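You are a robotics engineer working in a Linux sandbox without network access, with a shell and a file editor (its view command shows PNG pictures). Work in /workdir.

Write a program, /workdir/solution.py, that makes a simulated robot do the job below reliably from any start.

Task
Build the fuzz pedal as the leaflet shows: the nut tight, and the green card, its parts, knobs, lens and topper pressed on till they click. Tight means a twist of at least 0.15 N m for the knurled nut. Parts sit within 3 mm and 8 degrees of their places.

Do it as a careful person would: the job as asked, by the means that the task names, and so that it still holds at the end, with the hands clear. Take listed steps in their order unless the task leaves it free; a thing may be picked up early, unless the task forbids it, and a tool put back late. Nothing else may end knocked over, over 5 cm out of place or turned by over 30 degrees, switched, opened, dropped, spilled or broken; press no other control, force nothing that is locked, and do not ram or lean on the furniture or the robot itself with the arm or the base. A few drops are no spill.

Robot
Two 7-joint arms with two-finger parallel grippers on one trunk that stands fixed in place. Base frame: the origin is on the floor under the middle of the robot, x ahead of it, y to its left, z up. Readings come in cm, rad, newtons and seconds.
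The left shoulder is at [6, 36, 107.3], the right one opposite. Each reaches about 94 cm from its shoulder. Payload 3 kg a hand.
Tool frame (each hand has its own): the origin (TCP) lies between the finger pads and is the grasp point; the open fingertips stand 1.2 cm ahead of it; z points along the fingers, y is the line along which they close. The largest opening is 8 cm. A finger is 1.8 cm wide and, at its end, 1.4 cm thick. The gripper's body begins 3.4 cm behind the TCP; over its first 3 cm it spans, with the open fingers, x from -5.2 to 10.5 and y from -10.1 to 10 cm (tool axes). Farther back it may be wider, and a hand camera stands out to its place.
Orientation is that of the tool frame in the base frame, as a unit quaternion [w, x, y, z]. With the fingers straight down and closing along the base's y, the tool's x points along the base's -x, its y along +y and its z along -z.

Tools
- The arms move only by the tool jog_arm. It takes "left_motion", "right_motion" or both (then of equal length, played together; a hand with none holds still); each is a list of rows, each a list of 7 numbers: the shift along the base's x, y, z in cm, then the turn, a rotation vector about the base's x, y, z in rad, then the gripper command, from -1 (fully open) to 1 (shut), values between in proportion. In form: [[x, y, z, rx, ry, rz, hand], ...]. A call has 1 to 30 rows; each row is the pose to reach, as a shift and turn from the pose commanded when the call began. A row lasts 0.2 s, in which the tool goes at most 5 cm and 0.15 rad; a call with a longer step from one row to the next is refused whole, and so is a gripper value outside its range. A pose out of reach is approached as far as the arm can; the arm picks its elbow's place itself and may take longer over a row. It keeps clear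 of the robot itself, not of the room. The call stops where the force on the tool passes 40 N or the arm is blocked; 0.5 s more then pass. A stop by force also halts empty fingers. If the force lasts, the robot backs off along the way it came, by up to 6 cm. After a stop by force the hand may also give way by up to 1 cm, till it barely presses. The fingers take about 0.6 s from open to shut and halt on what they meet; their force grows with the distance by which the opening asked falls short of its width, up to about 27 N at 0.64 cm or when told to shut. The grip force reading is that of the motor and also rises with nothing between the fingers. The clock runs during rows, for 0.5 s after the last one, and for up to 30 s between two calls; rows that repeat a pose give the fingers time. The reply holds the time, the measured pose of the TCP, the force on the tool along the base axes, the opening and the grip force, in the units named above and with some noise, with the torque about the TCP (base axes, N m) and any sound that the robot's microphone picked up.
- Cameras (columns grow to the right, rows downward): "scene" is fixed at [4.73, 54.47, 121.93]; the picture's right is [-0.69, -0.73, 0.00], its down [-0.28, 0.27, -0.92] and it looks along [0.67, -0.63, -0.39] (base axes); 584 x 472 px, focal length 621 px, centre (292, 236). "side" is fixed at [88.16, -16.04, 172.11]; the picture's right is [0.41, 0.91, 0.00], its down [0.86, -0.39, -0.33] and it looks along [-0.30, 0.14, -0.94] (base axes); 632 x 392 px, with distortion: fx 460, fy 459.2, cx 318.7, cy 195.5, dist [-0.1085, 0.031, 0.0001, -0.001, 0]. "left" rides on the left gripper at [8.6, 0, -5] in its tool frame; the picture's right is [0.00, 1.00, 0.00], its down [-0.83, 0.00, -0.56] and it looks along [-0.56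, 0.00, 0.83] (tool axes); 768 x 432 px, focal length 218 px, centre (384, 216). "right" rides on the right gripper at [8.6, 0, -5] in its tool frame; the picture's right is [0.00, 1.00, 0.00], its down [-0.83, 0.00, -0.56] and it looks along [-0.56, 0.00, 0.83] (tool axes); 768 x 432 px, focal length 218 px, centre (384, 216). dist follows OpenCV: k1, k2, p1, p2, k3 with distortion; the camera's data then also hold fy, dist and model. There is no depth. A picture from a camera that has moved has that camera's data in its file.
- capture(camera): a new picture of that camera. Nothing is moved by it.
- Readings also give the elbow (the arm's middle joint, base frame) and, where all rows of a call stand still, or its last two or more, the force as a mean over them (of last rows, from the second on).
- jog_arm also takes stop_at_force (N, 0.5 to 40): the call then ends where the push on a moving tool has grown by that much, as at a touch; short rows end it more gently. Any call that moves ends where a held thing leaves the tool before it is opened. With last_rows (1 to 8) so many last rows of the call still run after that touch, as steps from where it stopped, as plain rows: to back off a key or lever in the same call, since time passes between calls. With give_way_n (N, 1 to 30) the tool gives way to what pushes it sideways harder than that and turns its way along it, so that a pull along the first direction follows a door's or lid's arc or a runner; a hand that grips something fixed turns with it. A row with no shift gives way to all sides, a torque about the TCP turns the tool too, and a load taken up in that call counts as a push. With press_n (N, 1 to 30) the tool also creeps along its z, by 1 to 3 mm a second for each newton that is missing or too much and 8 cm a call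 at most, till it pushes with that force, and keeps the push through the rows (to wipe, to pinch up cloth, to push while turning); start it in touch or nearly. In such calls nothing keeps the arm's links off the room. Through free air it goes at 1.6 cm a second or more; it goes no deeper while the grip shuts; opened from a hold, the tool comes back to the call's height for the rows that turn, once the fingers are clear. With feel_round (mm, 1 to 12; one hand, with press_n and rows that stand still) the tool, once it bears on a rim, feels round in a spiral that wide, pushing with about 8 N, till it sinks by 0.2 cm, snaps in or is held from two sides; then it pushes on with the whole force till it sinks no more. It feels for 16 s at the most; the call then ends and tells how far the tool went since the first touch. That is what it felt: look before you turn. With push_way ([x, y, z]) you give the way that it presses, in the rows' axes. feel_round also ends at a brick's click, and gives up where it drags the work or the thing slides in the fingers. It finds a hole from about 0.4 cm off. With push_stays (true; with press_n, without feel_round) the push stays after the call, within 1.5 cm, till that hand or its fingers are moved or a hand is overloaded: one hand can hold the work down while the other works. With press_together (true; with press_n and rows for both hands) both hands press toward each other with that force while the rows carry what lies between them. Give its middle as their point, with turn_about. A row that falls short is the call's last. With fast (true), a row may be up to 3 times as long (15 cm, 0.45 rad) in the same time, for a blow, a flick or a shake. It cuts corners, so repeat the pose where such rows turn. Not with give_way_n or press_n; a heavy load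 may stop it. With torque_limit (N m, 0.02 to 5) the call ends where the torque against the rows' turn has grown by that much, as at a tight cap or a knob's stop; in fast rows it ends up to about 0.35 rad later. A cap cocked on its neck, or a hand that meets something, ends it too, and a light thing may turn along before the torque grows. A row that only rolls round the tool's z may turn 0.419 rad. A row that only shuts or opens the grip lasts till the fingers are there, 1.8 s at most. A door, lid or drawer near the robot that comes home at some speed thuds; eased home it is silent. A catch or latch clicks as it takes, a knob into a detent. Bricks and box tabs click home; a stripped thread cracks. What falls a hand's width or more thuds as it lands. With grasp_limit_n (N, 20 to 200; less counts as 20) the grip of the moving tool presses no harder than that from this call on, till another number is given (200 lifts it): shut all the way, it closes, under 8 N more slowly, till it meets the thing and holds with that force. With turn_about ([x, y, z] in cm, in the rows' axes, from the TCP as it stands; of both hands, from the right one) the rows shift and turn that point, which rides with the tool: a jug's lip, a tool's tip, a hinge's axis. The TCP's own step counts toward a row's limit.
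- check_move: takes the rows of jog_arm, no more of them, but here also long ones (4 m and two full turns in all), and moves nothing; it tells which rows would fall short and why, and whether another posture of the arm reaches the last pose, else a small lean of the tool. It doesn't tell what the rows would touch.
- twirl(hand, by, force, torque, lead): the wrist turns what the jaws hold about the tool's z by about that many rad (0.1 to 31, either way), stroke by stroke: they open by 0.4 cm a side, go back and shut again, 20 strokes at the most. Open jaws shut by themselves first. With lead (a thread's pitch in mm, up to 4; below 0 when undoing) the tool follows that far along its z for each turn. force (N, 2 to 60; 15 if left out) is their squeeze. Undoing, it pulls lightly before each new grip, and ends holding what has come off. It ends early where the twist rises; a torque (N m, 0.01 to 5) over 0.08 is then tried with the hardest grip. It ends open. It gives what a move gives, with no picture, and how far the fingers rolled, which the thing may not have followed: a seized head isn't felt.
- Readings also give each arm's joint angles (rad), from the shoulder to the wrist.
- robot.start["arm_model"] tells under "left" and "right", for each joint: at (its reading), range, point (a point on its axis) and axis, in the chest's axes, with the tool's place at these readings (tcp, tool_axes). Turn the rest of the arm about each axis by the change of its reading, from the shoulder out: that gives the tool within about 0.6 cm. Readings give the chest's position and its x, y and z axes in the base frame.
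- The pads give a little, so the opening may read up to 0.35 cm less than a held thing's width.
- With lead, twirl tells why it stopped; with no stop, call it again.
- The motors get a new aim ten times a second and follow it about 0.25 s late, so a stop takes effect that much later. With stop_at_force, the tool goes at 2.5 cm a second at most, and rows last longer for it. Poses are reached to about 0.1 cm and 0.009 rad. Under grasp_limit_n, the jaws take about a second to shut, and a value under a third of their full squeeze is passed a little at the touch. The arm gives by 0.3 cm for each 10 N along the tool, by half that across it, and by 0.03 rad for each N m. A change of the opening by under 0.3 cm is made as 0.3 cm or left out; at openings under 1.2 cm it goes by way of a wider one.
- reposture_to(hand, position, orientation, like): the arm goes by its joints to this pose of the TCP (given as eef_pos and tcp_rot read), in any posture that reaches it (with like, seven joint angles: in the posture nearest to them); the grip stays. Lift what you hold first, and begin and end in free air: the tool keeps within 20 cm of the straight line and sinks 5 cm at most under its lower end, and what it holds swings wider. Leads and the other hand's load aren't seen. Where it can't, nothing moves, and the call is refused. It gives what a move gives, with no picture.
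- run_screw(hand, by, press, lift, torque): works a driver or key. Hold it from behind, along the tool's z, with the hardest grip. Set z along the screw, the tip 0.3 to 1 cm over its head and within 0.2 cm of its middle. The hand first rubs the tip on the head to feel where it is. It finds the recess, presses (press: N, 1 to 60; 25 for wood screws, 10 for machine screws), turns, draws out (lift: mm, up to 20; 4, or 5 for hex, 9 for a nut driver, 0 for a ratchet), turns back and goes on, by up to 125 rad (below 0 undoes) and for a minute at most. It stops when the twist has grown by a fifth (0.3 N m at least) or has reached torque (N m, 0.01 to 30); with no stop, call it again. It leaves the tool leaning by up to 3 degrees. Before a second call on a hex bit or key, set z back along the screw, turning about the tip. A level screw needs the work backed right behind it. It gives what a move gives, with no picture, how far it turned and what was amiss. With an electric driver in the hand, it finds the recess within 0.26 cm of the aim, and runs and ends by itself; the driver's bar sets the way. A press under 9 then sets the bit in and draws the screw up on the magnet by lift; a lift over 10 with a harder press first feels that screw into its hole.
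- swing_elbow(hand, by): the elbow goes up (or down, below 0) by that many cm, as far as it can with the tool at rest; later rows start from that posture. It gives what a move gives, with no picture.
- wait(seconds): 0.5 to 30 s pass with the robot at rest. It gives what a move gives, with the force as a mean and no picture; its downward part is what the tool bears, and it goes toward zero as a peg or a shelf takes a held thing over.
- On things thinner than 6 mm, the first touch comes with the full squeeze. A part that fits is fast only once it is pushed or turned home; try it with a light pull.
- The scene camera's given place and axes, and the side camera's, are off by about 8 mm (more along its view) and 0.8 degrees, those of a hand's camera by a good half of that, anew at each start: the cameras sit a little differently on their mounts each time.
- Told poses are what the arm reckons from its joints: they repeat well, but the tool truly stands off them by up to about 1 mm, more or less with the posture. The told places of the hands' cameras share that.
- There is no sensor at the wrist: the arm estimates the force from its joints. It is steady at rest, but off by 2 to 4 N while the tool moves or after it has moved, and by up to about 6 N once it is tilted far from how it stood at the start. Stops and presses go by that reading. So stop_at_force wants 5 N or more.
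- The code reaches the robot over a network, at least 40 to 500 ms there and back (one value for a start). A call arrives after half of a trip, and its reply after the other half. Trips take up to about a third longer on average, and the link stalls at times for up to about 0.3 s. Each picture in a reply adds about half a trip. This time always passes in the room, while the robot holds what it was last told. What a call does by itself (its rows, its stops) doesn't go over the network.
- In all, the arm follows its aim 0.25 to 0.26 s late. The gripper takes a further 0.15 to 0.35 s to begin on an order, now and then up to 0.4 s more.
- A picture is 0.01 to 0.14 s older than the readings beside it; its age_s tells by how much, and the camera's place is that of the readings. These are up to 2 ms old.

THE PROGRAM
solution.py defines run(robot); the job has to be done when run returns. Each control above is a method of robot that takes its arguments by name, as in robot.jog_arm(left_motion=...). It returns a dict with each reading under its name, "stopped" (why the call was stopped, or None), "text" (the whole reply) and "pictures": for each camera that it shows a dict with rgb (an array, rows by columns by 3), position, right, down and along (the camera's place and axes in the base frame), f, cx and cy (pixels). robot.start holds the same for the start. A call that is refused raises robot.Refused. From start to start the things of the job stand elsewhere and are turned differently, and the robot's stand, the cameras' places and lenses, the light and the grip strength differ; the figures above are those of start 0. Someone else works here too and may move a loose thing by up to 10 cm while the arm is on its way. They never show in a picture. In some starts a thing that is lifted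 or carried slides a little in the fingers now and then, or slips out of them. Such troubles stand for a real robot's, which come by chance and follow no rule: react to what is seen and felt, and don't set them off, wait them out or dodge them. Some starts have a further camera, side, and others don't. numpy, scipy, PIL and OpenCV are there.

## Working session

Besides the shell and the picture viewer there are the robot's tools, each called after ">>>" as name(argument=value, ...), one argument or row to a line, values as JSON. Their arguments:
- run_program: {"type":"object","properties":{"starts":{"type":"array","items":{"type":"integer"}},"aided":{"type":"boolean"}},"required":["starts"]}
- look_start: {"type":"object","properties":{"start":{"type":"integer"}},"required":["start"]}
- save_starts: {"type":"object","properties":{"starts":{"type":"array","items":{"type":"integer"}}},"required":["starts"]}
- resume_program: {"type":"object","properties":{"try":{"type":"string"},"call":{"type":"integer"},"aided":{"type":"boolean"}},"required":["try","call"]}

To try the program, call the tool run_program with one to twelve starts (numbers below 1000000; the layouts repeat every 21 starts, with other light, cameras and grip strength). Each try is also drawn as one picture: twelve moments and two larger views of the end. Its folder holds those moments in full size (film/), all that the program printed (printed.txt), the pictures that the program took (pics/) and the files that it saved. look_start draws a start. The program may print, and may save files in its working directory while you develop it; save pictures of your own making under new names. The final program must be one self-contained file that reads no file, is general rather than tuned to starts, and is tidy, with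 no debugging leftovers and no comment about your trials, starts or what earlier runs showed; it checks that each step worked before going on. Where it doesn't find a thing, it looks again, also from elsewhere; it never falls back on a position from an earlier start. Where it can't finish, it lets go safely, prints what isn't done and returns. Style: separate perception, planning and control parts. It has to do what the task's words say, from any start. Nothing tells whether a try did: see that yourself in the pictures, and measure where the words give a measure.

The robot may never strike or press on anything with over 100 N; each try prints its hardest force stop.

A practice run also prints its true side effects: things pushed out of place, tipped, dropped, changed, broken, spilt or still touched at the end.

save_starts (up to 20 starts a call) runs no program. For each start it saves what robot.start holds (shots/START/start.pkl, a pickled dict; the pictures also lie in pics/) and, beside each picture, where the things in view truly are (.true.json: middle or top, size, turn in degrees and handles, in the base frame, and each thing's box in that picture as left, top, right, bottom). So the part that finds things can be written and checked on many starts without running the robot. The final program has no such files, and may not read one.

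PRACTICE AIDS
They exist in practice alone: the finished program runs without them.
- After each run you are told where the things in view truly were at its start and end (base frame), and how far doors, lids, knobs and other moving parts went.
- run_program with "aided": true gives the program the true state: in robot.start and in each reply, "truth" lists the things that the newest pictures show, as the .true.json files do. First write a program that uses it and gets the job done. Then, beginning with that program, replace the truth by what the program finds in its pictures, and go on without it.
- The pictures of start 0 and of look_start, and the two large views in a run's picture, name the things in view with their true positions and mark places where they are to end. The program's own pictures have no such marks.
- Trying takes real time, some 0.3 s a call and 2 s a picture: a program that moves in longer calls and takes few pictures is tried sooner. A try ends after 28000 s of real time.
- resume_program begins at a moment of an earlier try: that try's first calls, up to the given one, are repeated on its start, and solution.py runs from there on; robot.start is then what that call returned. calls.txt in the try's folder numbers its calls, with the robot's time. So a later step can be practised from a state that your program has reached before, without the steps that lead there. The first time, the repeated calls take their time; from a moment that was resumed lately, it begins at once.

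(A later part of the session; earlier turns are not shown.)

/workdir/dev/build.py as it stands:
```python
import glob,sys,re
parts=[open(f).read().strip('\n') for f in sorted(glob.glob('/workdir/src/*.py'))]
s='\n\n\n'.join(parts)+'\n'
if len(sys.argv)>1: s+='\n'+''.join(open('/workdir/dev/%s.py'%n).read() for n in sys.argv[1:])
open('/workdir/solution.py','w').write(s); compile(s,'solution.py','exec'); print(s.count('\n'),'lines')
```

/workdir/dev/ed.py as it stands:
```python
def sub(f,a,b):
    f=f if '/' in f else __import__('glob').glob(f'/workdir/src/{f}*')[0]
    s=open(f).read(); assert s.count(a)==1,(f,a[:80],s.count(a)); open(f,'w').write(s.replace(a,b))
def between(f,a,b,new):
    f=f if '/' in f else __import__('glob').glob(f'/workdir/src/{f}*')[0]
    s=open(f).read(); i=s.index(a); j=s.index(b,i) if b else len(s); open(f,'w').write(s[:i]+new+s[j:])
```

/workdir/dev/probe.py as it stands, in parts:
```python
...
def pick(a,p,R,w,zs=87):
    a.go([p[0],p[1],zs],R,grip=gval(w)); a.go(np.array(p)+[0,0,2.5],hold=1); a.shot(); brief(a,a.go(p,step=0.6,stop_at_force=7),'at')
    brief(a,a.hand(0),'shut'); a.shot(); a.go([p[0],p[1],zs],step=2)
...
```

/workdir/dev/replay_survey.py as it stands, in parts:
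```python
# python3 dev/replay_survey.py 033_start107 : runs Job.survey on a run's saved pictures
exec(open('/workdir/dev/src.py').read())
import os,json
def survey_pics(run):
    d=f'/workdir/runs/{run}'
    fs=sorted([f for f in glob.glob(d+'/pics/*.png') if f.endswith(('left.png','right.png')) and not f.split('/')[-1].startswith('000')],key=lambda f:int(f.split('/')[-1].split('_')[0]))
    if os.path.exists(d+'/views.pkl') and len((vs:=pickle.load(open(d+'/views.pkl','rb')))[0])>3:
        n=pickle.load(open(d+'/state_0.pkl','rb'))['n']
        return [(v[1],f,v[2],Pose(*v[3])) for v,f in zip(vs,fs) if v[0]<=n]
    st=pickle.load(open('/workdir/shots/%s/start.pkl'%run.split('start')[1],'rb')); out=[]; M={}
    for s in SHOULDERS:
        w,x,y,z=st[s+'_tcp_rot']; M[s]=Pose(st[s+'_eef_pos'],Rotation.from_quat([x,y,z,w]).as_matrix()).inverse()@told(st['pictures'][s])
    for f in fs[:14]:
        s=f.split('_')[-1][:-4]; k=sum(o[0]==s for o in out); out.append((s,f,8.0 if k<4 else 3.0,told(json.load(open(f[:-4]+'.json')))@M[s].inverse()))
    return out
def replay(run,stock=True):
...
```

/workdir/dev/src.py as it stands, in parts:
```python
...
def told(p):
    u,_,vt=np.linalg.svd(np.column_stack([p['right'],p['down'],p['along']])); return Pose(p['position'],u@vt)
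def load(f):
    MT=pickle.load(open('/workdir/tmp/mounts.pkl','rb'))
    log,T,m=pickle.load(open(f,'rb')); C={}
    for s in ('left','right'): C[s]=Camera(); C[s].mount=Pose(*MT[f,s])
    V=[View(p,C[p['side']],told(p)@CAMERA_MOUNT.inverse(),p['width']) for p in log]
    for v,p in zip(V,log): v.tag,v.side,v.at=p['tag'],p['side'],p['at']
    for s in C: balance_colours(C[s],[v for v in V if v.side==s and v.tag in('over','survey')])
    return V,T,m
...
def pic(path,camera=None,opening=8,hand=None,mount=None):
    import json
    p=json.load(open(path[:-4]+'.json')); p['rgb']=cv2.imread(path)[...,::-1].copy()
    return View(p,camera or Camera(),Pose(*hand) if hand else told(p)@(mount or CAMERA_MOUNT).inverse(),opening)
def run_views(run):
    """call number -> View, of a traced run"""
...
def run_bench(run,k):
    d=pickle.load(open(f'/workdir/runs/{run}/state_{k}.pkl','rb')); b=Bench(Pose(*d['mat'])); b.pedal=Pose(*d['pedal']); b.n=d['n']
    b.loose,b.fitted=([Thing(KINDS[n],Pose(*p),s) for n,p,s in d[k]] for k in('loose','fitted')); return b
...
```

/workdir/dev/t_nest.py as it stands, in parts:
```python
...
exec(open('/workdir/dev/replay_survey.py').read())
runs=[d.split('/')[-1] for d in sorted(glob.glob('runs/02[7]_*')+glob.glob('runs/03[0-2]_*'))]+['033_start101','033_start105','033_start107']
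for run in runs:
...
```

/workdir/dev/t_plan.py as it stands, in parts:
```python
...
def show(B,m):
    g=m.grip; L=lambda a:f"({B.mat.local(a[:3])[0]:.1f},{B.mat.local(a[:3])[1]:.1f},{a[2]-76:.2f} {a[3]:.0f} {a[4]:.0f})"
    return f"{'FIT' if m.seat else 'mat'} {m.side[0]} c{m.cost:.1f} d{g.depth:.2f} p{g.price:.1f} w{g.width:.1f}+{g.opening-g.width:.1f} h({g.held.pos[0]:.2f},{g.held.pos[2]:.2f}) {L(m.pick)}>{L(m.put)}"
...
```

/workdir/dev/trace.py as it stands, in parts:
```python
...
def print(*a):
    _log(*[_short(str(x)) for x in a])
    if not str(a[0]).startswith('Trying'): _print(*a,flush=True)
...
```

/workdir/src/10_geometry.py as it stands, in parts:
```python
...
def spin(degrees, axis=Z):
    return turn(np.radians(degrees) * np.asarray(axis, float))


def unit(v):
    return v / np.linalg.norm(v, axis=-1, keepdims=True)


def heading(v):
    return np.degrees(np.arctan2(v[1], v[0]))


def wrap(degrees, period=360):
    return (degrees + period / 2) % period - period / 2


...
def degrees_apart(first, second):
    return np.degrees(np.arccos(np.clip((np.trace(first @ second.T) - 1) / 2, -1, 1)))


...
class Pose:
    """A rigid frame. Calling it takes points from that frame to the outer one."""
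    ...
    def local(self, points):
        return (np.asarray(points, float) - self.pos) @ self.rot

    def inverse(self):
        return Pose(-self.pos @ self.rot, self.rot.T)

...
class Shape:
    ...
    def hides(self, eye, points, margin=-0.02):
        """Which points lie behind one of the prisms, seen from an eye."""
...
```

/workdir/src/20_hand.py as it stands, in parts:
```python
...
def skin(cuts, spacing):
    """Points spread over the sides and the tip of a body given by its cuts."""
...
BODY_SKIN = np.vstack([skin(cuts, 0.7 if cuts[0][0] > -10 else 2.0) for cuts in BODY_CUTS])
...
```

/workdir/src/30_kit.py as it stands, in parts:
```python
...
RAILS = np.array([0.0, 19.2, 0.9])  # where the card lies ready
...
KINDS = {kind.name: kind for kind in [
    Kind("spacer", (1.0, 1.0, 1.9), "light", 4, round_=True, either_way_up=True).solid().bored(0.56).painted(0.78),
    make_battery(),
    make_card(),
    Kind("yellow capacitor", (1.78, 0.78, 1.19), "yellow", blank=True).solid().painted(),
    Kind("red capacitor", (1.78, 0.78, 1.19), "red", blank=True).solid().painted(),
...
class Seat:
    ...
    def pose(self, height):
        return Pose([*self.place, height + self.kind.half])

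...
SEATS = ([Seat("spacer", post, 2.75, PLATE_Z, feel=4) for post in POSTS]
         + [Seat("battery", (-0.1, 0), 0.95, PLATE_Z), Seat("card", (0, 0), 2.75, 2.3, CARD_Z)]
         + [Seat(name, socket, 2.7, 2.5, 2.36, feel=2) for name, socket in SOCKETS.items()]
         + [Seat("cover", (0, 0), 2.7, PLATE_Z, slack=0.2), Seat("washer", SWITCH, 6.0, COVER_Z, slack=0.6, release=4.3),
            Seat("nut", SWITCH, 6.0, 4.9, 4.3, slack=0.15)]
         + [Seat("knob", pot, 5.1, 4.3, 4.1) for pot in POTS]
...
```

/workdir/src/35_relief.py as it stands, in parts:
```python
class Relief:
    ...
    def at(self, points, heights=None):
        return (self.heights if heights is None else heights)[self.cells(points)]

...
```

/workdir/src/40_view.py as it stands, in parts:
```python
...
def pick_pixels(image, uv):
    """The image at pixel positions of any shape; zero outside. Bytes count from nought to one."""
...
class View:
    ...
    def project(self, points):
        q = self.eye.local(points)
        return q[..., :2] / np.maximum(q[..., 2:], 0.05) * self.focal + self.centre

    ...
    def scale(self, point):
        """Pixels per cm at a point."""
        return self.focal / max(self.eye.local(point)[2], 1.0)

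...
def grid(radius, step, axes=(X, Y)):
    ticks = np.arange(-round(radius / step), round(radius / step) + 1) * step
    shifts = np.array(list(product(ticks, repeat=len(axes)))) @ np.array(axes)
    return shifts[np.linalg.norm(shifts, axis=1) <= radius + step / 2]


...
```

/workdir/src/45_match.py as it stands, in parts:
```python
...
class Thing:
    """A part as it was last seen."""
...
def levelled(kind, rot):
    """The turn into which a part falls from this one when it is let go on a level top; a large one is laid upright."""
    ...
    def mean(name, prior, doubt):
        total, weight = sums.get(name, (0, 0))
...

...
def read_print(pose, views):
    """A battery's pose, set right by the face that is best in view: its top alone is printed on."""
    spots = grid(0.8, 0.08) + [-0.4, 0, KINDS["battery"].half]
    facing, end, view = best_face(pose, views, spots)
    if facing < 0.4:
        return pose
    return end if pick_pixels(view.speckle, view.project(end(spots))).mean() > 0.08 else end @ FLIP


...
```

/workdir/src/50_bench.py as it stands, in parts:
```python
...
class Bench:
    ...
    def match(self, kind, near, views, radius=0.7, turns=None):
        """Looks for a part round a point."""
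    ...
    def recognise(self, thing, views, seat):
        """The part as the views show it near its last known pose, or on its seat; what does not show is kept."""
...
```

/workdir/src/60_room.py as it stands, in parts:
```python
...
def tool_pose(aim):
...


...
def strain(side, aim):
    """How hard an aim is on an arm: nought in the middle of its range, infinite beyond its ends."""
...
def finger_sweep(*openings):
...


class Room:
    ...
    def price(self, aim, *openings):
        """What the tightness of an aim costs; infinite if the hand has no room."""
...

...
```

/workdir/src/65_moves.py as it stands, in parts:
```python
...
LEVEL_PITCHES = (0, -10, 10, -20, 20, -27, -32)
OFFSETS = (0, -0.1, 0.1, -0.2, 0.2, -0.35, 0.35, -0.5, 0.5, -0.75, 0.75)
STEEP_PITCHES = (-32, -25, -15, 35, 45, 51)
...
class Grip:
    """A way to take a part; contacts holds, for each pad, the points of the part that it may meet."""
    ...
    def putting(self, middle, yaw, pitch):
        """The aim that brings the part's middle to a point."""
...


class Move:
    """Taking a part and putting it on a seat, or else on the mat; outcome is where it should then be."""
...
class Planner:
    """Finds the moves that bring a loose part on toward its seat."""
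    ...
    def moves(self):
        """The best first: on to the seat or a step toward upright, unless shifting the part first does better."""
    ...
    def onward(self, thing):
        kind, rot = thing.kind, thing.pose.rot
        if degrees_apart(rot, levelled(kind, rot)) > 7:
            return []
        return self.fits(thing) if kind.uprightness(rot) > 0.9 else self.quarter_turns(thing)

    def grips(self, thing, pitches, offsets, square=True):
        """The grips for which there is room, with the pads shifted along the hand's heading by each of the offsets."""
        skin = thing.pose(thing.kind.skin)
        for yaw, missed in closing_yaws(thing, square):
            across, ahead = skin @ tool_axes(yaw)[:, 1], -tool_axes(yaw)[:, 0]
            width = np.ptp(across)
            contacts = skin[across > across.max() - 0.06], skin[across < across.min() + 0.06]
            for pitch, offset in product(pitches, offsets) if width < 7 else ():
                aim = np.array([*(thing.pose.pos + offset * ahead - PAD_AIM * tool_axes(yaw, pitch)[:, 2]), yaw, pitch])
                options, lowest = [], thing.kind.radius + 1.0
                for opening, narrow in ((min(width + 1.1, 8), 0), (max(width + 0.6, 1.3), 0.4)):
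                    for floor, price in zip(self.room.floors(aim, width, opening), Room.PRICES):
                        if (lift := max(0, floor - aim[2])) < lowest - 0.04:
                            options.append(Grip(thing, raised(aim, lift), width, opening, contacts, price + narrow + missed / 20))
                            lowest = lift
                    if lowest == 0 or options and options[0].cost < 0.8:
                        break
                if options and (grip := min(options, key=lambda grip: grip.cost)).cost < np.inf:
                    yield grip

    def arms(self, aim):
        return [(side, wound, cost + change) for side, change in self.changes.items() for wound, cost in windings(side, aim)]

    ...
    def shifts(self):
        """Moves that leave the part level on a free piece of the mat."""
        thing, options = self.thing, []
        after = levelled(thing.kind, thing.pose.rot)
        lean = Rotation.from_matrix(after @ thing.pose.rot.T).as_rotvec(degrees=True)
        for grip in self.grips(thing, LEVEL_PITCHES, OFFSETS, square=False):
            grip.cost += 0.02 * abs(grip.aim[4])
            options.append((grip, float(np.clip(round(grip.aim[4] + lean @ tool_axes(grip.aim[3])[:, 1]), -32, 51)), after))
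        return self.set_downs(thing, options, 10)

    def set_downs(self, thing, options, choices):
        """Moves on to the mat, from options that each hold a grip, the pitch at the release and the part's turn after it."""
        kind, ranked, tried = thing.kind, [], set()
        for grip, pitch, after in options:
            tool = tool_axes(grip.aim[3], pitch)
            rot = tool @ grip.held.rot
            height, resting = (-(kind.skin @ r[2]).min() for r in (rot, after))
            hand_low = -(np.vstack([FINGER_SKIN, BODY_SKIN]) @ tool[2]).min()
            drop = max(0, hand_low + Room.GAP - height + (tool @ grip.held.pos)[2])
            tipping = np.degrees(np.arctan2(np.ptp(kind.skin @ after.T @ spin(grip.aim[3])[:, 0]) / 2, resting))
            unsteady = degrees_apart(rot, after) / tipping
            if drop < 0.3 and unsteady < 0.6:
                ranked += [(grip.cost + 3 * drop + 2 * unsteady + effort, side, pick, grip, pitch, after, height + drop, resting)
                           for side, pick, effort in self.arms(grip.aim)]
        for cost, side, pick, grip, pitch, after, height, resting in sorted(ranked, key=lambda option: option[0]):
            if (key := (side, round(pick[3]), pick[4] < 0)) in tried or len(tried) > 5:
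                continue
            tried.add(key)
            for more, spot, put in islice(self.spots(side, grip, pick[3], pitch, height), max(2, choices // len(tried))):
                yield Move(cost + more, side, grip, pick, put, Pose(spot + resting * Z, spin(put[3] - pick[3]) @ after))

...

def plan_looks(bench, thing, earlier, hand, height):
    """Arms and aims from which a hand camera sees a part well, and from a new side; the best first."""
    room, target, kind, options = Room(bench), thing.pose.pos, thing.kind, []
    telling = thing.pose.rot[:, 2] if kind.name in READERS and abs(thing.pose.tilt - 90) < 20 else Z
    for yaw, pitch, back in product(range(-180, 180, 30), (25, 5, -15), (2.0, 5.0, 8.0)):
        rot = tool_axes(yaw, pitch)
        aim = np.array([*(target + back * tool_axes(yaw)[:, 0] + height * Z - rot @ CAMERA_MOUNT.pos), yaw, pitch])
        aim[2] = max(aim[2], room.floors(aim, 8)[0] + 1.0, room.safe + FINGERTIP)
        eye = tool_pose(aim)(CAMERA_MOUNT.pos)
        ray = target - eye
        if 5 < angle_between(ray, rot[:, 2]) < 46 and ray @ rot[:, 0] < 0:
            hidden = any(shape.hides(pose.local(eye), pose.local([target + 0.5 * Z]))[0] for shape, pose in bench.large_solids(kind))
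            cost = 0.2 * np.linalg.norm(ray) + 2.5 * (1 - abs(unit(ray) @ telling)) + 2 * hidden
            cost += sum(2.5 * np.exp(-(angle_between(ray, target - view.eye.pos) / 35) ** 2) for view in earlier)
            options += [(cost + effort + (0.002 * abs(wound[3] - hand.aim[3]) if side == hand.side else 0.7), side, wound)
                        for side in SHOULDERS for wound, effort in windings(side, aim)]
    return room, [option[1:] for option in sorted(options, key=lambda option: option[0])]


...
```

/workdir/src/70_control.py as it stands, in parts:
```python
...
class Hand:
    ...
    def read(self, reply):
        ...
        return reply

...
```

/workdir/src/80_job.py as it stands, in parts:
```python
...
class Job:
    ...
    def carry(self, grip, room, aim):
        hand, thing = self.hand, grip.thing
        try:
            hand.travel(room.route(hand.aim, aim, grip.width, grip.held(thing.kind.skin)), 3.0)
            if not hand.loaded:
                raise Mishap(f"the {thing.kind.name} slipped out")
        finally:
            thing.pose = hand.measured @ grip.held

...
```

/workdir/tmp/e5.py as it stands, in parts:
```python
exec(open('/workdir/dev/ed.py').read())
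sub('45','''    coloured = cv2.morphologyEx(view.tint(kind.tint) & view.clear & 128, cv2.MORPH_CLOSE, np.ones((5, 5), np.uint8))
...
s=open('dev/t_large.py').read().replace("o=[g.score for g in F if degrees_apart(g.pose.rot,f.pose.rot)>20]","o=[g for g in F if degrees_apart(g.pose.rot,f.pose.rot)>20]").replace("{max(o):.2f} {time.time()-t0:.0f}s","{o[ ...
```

```bash
cd /workdir && cat > /tmp/e.py <<'EOF'
exec(open('/workdir/dev/ed.py').read())
sub('65',"if degrees_apart(rot, levelled(kind, rot)) > 7:","if degrees_apart(rot, levelled(kind, rot)) > (4 if kind.large else 7):")
sub('65','''    def arms(self, aim):''','''    def handle_grips(self, thing):
        """The grips on a part's handle that keep the hand off the rest of the part."""
        kind, place = thing.kind.handle
        for grip in self.grips(Thing(kind, thing.pose @ place), LEVEL_PITCHES + STEEP_PITCHES[3:], OFFSETS):
            hand = tool_pose(grip.aim)(np.vstack([finger_sweep(grip.width + 0.3, grip.opening), BODY_SKIN]))
            above = thing.pose.local(grip.aim[:3] + 40 * Z)
            if not thing.kind.shape.hides(above, thing.pose.local(hand - 0.2 * Z), 0.1).any():
                yield Grip(thing, grip.aim, grip.width, grip.opening, grip.contacts, grip.price)

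    def arms(self, aim):''')
sub('65','''        for grip in self.grips(thing, LEVEL_PITCHES, OFFSETS, square=False):
''','''        for grip in self.handle_grips(thing) if thing.kind.handle else self.grips(thing, LEVEL_PITCHES, OFFSETS, square=False):
''')
sub('65',"if drop < 0.3 and unsteady < 0.6:","if drop < 0.3 and unsteady < (0.9 if kind.large else 0.6):")
between('65',"            for more, spot, put in islice(","\n\ndef plan_looks",'''            for more, spot, put in islice(self.spots(side, grip, pick[3], pitch, height, after), max(2, choices // len(tried))):
                yield Move(cost + more, side, grip, pick, put, Pose(spot + resting * Z, spin(put[3] - pick[3]) @ after))

    def clearings(self, kind, after):
        """Spots where a part may be laid, the room to spare round each, and the turns that the part may be given."""
        room = self.room
        spots = room.mat([(x, y, 0) for x in np.arange(-7.5, 7, 1.5) for y in np.arange(-30, 31, 1.5)])
        if not kind.large:
            return spots, room.others.at(spots, room.elbow_room) - kind.radius, range(-180, 181, 30)
        turns = wrap(room.mat.yaw - heading(after[:, 0]), 180) + np.array([-180, 0, 180])
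        if kind.name == "card":
            return room.mat([RAILS]), np.array([3.2]), turns
        return spots, room.others.at(spots[:, None] + kind.skin @ room.mat.rot.T, room.elbow_room).min(1), turns

    def spots(self, side, grip, yaw, pitch, height, after):
        """Spots where the hand can let go of a part, the roomiest and nearest first."""
        room, thing = self.room, grip.thing
        spots, spare, turns = self.clearings(thing.kind, after)
        costs = (0.3 * np.maximum(3.2 - spare, 0) + 0.01 * np.linalg.norm(spots - thing.pose.pos, axis=1)
                 + 0.01 * np.linalg.norm(spots - self.pedal([-6, 0, 0]), axis=1))
        options = [(cost + 0.002 * abs(by), spot, by) for cost, spot in zip(costs[spare > 0.3], spots[spare > 0.3]) for by in turns]
        offered = [(thing.pose.pos, 0)] if pitch == grip.aim[4] == 0 else []
        for cost, spot, by in sorted(options, key=lambda option: option[0]):
            put = grip.putting(spot + (height + 0.01) * Z, yaw + by, pitch)
            if any(by == other and np.linalg.norm(spot - place) < 5 for place, other in offered):
                continue
            if (effort := strain(side, put)) < 0.8 and room.price(put, grip.width, min(grip.release + 0.4, 8)) == 0:
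                offered.append((spot, by))
                yield cost + effort, spot, put
''')
sub('80',"grip.held(thing.kind.skin)), 3.0)","grip.held(np.vstack([thing.kind.skin, *thing.kind.shape.corners]))), 3.0)")
EOF
python3 /tmp/e.py && cat > dev/t_large2.py <<'EOF'
__name__='x'
exec(open('/workdir/dev/t_plan.py').read())
for run,name in [(f'031_start{s}','card') for s in range(85,93)]+[(f'032_start{s}','cover') for s in range(93,101)]:
    if len(sys.argv)>1 and run.split('start')[1] not in sys.argv: continue
    V=run_views(run); B=run_bench(run,'drop'); k=KINDS[name]; th=[t for t in B.loose if t.kind is k][0]; seat=[s for s in SEATS if s.kind is k][0]
    T=[t for t in V[V.list[-1]].truth if name in t['name']][0]; t0=time.time()
    vs=[V[n] for n in V.list[-5:][:3]]; f=B.recognise(th,vs,seat); th.pose=f.pose; g=B.recognise(th,vs,seat); th.pose=g.pose
    c=th.pose([0,0,1.81 if name=='card' else 0])
    line=f"{run} t{T['tilt']} d{np.linalg.norm(c-T['centre']):.1f} t{th.pose.tilt:.0f} s{f.score:.2f},{g.score:.2f} at{B.mat.local(th.pose.pos).round(1)} {time.time()-t0:.0f}s"
    for i in range(3):
        t0=time.time(); m=next(Planner(B,th,seat,'left').moves(),None)
        if m is None: line+=f' NONE {time.time()-t0:.0f}s'; break
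        line+='\n     '+show(B,m)+f' {time.time()-t0:.0f}s'; th.pose=m.outcome
        if m.seat: break
    print(line,flush=True)
EOF
python3 dev/t_large2.py
```

```text
031_start85 t20 d0.1 t20 s0.58,0.65 at[-0.1 17.3  0.9] 4s
     mat l c3.4 d0.82 p0.0 w1.2+1.1 h(0.58,2.90) (-4.3,16.2,3.67 -90 10)>(-4.2,19.1,3.97 -90 -10) 1s
     FIT l c0.2 d0.78 p0.0 w5.0+1.1 h(0.00,0.45) (-0.0,19.2,1.43 -0 0)>(-0.0,-0.0,2.83 0 0) 0s
031_start86 t117 d0.1 t118 s0.33,0.39 at[ 0.  16.8  2.5] 3s
     mat l c7.3 d0.24 p0.0 w1.2+1.1 h(-2.82,-0.28) (-4.2,19.6,2.22 -89 0)>(4.3,17.4,5.54 93 51) 1s
     FIT l c1.7 d0.78 p0.8 w5.0+0.6 h(0.00,0.45) (-0.0,19.2,1.43 -0 0)>(0.0,-0.2,2.83 -180 0) 0s
031_start87 t0 d0.2 t0 s0.49,0.53 at[-0.3 11.5  3.6] 4s
     mat l c3.1 d0.67 p0.0 w1.2+1.1 h(-3.26,2.90) (-4.2,11.2,6.48 -30 0)>(-3.9,19.0,3.89 -31 0) 17s
     FIT l c0.5 d0.65 p0.4 w5.0+1.1 h(0.10,0.58) (0.1,19.2,1.56 -0 0)>(0.1,-0.1,2.96 -0 0) 0s
031_start88 t0 d0.1 t0 s0.64,0.71 at[-0.2 11.4  3.7] 2s
     mat l c4.1 d0.73 p0.0 w1.2+1.1 h(-3.86,2.88) (-4.0,11.2,6.62 0 0)>(3.9,19.2,3.91 -182 0) 17s
     FIT l c2.4 d0.78 p1.6 w5.0+0.6 h(0.00,0.45) (-0.0,19.2,1.43 0 0)>(-0.1,-0.1,2.83 -180 0) 0s
031_start89 t0 d0.1 t0 s0.72,0.79 at[-0.2 11.5  3.7] 2s
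     mat l c4.1 d0.72 p0.0 w1.2+1.1 h(-3.74,2.88) (-4.1,11.5,6.63 15 0)>(3.9,19.1,3.90 -166 0) 17s
     FIT l c1.8 d0.78 p0.8 w5.0+0.6 h(0.00,0.45) (-0.0,19.2,1.43 -0 0)>(-0.0,-0.1,2.83 -180 0) 0s
031_start90 t0 d0.1 t0 s0.65,0.72 at[-0.2 10.3  3.7] 2s
     mat l c3.1 d0.67 p0.0 w1.2+1.1 h(-3.27,2.88) (-4.1,10.1,6.60 -30 0)>(-3.9,19.0,3.90 -31 0) 16s
     FIT l c0.1 d0.70 p0.0 w5.0+1.1 h(0.00,0.53) (-0.0,19.2,1.51 -0 0)>(-0.0,-0.0,2.91 -0 0) 0s
031_start91 t118 d0.1 t117 s0.22,0.22 at[-0.3  6.1  2.4] 4s NONE 1s
031_start92 t9 d0.2 t9 s0.33,0.40 at[-0.   4.9  0.5] 4s
     mat l c3.3 d0.77 p0.0 w1.2+1.1 h(-0.84,2.85) (-4.2,5.6,3.38 -89 0)>(-4.2,19.5,3.96 -89 9) 2s
     FIT l c0.8 d0.78 p0.8 w5.0+0.6 h(0.00,0.45) (-0.0,19.2,1.43 0 0)>(-0.1,-0.1,2.83 0 0) 0s
032_start93 t3 d0.0 t3 s0.78,0.85 at[-3.6  6.   2. ] 2s NONE 0s
032_start94 t0 d0.1 t0 s0.85,0.92 at[0.1 7.2 1.9] 2s
     FIT r c1.9 d0.64 p0.0 w5.8+1.1 h(-0.50,2.09) (-0.4,7.2,4.02 -0 0)>(-0.6,0.0,4.24 -0 0) 0s
032_start95 t3 d0.1 t3 s1.22,1.29 at[-0.   6.2  2.1] 2s NONE 0s
032_start96 t30 d0.1 t30 s0.68,0.75 at[-0.2  6.1  3. ] 3s
     mat l c4.6 d0.39 p2.3 w6.9+0.6 h(0.75,0.63) (0.6,6.2,3.68 9 0)>(0.8,10.5,3.73 -0 1) 0s
     FIT l c0.0 d0.61 p0.0 w5.8+1.1 h(0.00,0.45) (-0.0,10.5,2.30 -0 0)>(0.0,0.0,2.60 -0 0) 0s
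032_start97 t49 d0.0 t49 s0.79,0.86 at[0.1 4.3 3.5] 3s NONE 0s
032_start98 t180 d0.2 t177 s0.45,0.62 at[ 1.  10.7  2. ] 3s NONE 0s
032_start99 t43 d0.1 t42 s0.77,0.84 at[-0.1  1.6  4.5] 3s
     mat l c8.4 d0.15 p4.5 w6.8+1.1 h(0.10,0.45) (0.0,1.6,4.95 0 0)>(0.1,-15.0,3.85 1 2) 0s
     FIT l c0.3 d0.61 p0.0 w5.8+1.1 h(0.00,0.45) (-0.0,-15.0,2.30 -0 0)>(0.0,-0.0,2.60 0 0) 0s
032_start100 t29 d0.1 t29 s0.67,0.74 at[-0.7  1.3  4.1] 3s
     mat l c3.6 d0.43 p1.4 w6.9+1.1 h(0.35,0.54) (-0.4,1.3,4.69 0 0)>(-1.1,-15.0,3.64 2 7) 0s
     FIT l c0.0 d0.61 p0.0 w5.8+1.1 h(0.00,0.45) (-1.5,-15.0,2.30 0 0)>(-0.1,-0.0,2.60 -0 0) 0s
```

```bash
cd /workdir && cat > /tmp/e.py <<'EOF'
exec(open('/workdir/dev/ed.py').read())
sub('65','''            width = np.ptp(across)
            contacts = skin[across > across.max() - 0.06], skin[across < across.min() + 0.06]
''','''            width, give = np.ptp(across), 0.3 if thing.kind.name == "cover" else 0.06
            contacts = skin[across > across.max() - give], skin[across < across.min() + give]
''')
EOF
python3 /tmp/e.py && python3 dev/t_large2.py 93 94 95 96 97 99 100; cat > /tmp/b.py <<'EOF'
exec(open('/workdir/dev/src.py').read())
# the battery's print: speckle on printed and bare faces
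import json
k=KINDS['battery']
def val(pose,v):
    spots = grid(0.8, 0.08) + [-0.4, 0, k.half]
    return round(float(pick_pixels(v.speckle, v.project(pose(spots))).mean()),3)
for run in [d.split('/')[-1] for d in sorted(glob.glob('runs/027_*')+glob.glob('runs/030_*'))]:
    try: B=run_bench(run,4); B5=run_bench(run,5)
    except Exception: continue
    V=run_views(run); th=[t for t in B.loose if t.kind is k]
    if not th: continue
    th=th[0]; out=[]
    for n in V.list:
        if B.n<n<B5.n:
            v=V[n]
            if v.opening<2.8: continue
            m=max((B.match(k,p,[v],0.8) for p in (th.pose.pos,B.pedal([0,0,1]))),key=lambda t:t.score)
            if m.score>0.2: out.append((val(m.pose,v),round(float(unit(v.eye.pos-m.pose.pos)@m.pose.rot[:,2]),1),round(v.scale(m.pose.pos))))
    print(run,out,flush=True)
V,ims=None,[]
st=pickle.load(open('shots/105/start.pkl','rb')); s='left'
w,x,y,z=st[s+'_tcp_rot']; M=Pose(st[s+'_eef_pos'],Rotation.from_quat([x,y,z,w]).as_matrix()).inverse()@told(st['pictures'][s])
__name__='x'; exec(open('dev/replay_survey.py').read()); job=replay('033_start105',False); B=job.bench
for n in (244,248,252,267,272):
    f=f'runs/033_start105/pics/{n}_left.png'; h=told(json.load(open(f[:-4]+'.json')))@M.inverse(); v=pic(f,job.hands[s].camera,8 if n!=252 else 3.7,(h.pos,h.rot))
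    m=max((B.match(k,B.mat([x,y,1]),[v],1.4) for x,y in ([(0,0)] if n>260 else [(x,y) for x in(-6,-4,-2) for y in(-12,-10,-8)])),key=lambda t:t.score)
    print(n,round(m.score,2),B.mat.local(m.pose.pos).round(1),val(m.pose,v))
EOF
python3 /tmp/b.py
```

```text
032_start93 t3 d0.0 t3 s0.78,0.85 at[-3.6  6.   2. ] 2s
     FIT l c2.8 d0.60 p0.9 w6.0+0.6 h(-0.75,2.01) (-2.9,6.0,4.02 -176 0)>(-0.8,0.1,4.16 0 0) 0s
032_start94 t0 d0.1 t0 s0.85,0.92 at[0.1 7.2 1.9] 2s
     FIT r c1.9 d0.64 p0.0 w5.8+1.1 h(-0.50,2.09) (-0.4,7.2,4.02 -0 0)>(-0.6,0.0,4.24 -0 0) 0s
032_start95 t3 d0.1 t3 s1.22,1.29 at[-0.   6.2  2.1] 2s
     FIT l c1.1 d0.61 p0.2 w6.0+1.1 h(0.00,1.94) (-0.0,6.2,4.02 -0 0)>(-0.0,0.0,4.09 -0 0) 0s
032_start96 t30 d0.1 t30 s0.68,0.75 at[-0.2  6.1  3. ] 3s
     mat l c4.2 d0.28 p1.5 w6.9+1.1 h(-0.35,1.01) (-0.5,6.0,4.06 9 0)>(-0.3,10.5,4.14 -0 1) 0s
     FIT l c0.0 d0.61 p0.0 w5.8+1.1 h(0.00,0.45) (-0.0,10.5,2.30 -0 0)>(0.0,0.0,2.60 -0 0) 0s
032_start97 t49 d0.0 t49 s0.79,0.86 at[0.1 4.3 3.5] 3s NONE 0s
032_start99 t43 d0.1 t42 s0.77,0.84 at[-0.1  1.6  4.5] 3s
     mat l c8.4 d0.15 p4.5 w6.8+1.1 h(0.10,0.45) (0.0,1.6,4.95 0 0)>(0.1,-15.0,3.85 1 2) 0s
     FIT l c0.3 d0.61 p0.0 w5.8+1.1 h(0.00,0.45) (-0.0,-15.0,2.30 -0 0)>(0.0,-0.0,2.60 0 0) 0s
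032_start100 t29 d0.1 t29 s0.67,0.74 at[-0.7  1.3  4.1] 3s
     mat l c2.8 d0.63 p1.4 w6.9+1.1 h(0.00,0.54) (-0.7,1.3,4.69 0 0)>(-1.4,-15.0,3.68 2 7) 0s
     FIT l c0.0 d0.61 p0.0 w5.8+1.1 h(0.00,0.45) (-1.5,-15.0,2.30 0 0)>(-0.1,-0.0,2.60 -0 0) 0s
027_start14 [(0.208, 1.0, 22), (0.332, 0.7, 17), (0.204, 1.0, 22)]
027_start15 [(0.201, 1.0, 23), (0.338, 0.8, 18), (0.183, 1.0, 23)]
027_start17 [(0.248, 1.0, 20), (0.294, 0.8, 16), (0.234, -0.8, 19), (0.243, 1.0, 21)]
027_start18 [(0.262, 1.0, 21), (0.34, 0.7, 17), (0.256, 1.0, 21)]
027_start19 [(0.227, 1.0, 21), (0.338, 0.8, 16), (0.211, 1.0, 21)]
027_start20 [(0.201, 1.0, 22), (0.327, 0.8, 17), (0.218, 1.0, 22)]
027_start4 [(0.233, 1.0, 22), (0.327, 0.5, 18), (0.206, 1.0, 22)]
030_start63 [(0.227, 1.0, 21), (0.294, -0.6, 17), (0.227, 1.0, 21)]
030_start68 [(0.237, 1.0, 21), (0.26, 1.0, 21)]
030_start69 [(0.211, 1.0, 22), (0.286, 0.8, 16), (0.229, 1.0, 21)]
030_start70 [(0.271, 1.0, 18), (0.23, 0.5, 17), (0.224, 1.0, 20)]
030_start71 [(0.234, 1.0, 20), (0.323, 0.9, 16), (0.222, 1.0, 21)]
030_start73 [(0.24, 1.0, 22), (0.347, 0.7, 17), (0.237, 1.0, 20)]
030_start79 [(0.222, 1.0, 22), (0.333, 0.8, 17), (0.206, 1.0, 22)]
030_start83 [(0.214, 1.0, 22), (0.325, 0.7, 17), (0.222, 1.0, 22)]
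244 0.87 [ -4.9 -10.5   0.9] 0.034
248 0.59 [ -5.  -10.4   0.9] 0.037
252 0.62 [ -4.9 -10.5   0.8] 0.045
267 0.79 [-0.  -0.1  1.1] 0.029
272 0.67 [-0.5 -0.3  1.7] 0.019
```

```bash
cd /workdir && sed -i 's/\.mean() > 0\.08 else end @ FLIP/.mean() > 0.11 else end @ FLIP/' src/45_match.py && cat > dev/drop_cfg.py <<'EOF'
def cfg(n):
    if n<93: return dict(kind='card',d=[1,2.5,4,5,6,8,10.5,12.5][n-85],seats=['spacer','card'])
    return dict(kind='cover',d=[1,2,3,4,5,6.5,8,9.5][(n-93)%8],seats=['spacer','card','cover'])
EOF
python3 dev/build.py trace drop; cat dev/sum.py
```

```text
2219 lines
import sys,glob,re,collections
for d in sorted(glob.glob(f'/workdir/runs/{sys.argv[1]}_start*'),key=lambda d:int(d.split('start')[-1])):
    try: L=open(d+'/trace.txt').read().split('\n')
    except OSError: print(d,'no trace'); continue
    out=[];cur='survey';ev=[];mv=''
    def flush():
        if ev or len(mv)>3: out.append(f"{cur}[{mv}]:"+'; '.join(f'{k}' + (f' x{n}' if n>1 else '') for k,n in collections.Counter(ev).items()))
    for l in L:
        m=re.match(r'\[(\d+)\] (.*)',l)
        if not m: continue
        n,t=m.groups()
        if t.startswith('====='): flush(); cur=''.join(t.split()[1:3])+'@'+n; ev=[];mv=''
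        elif t.startswith('mat '):
            x=t.split('missing')[1]
            if x.strip()!='[] low []': ev.append('missing'+re.sub(r' yaw\S+ t\S+','',x))
        elif t.startswith(' FIT'): mv+='F'
        elif t.startswith(' MAT'): mv+='m'
        elif t.startswith('Trying'): ev.append(t[14:60].replace('the ',''))
        elif t.startswith(' NOT'): ev.append('NOT')
        elif t.startswith(' sweep') and cur!='survey': ev.append('sweep')
        elif 'feel' in t[:16]: ev.append('feel')
        elif t.strip().startswith('short'): ev.append('short')
        elif t.strip().startswith('load') and 'TRUE' in t:
            e=eval(t.split('TRUE d')[1].split(' y')[0]); big='card' in cur
            if max(abs(x) for x in e[:2 if big else 3])>0.25: ev.append(f'SLIDE{e}@{n}')
        elif t.startswith(('Stopped','Traceback')): ev.append('**'+t[:60])
        elif t.startswith('END'): end=t+' n'+n
    flush(); print(d.split('_')[-1],'OK' if any('is built' in l for l in L) else 'FAIL',end[4:],'|',' | '.join(out))
```

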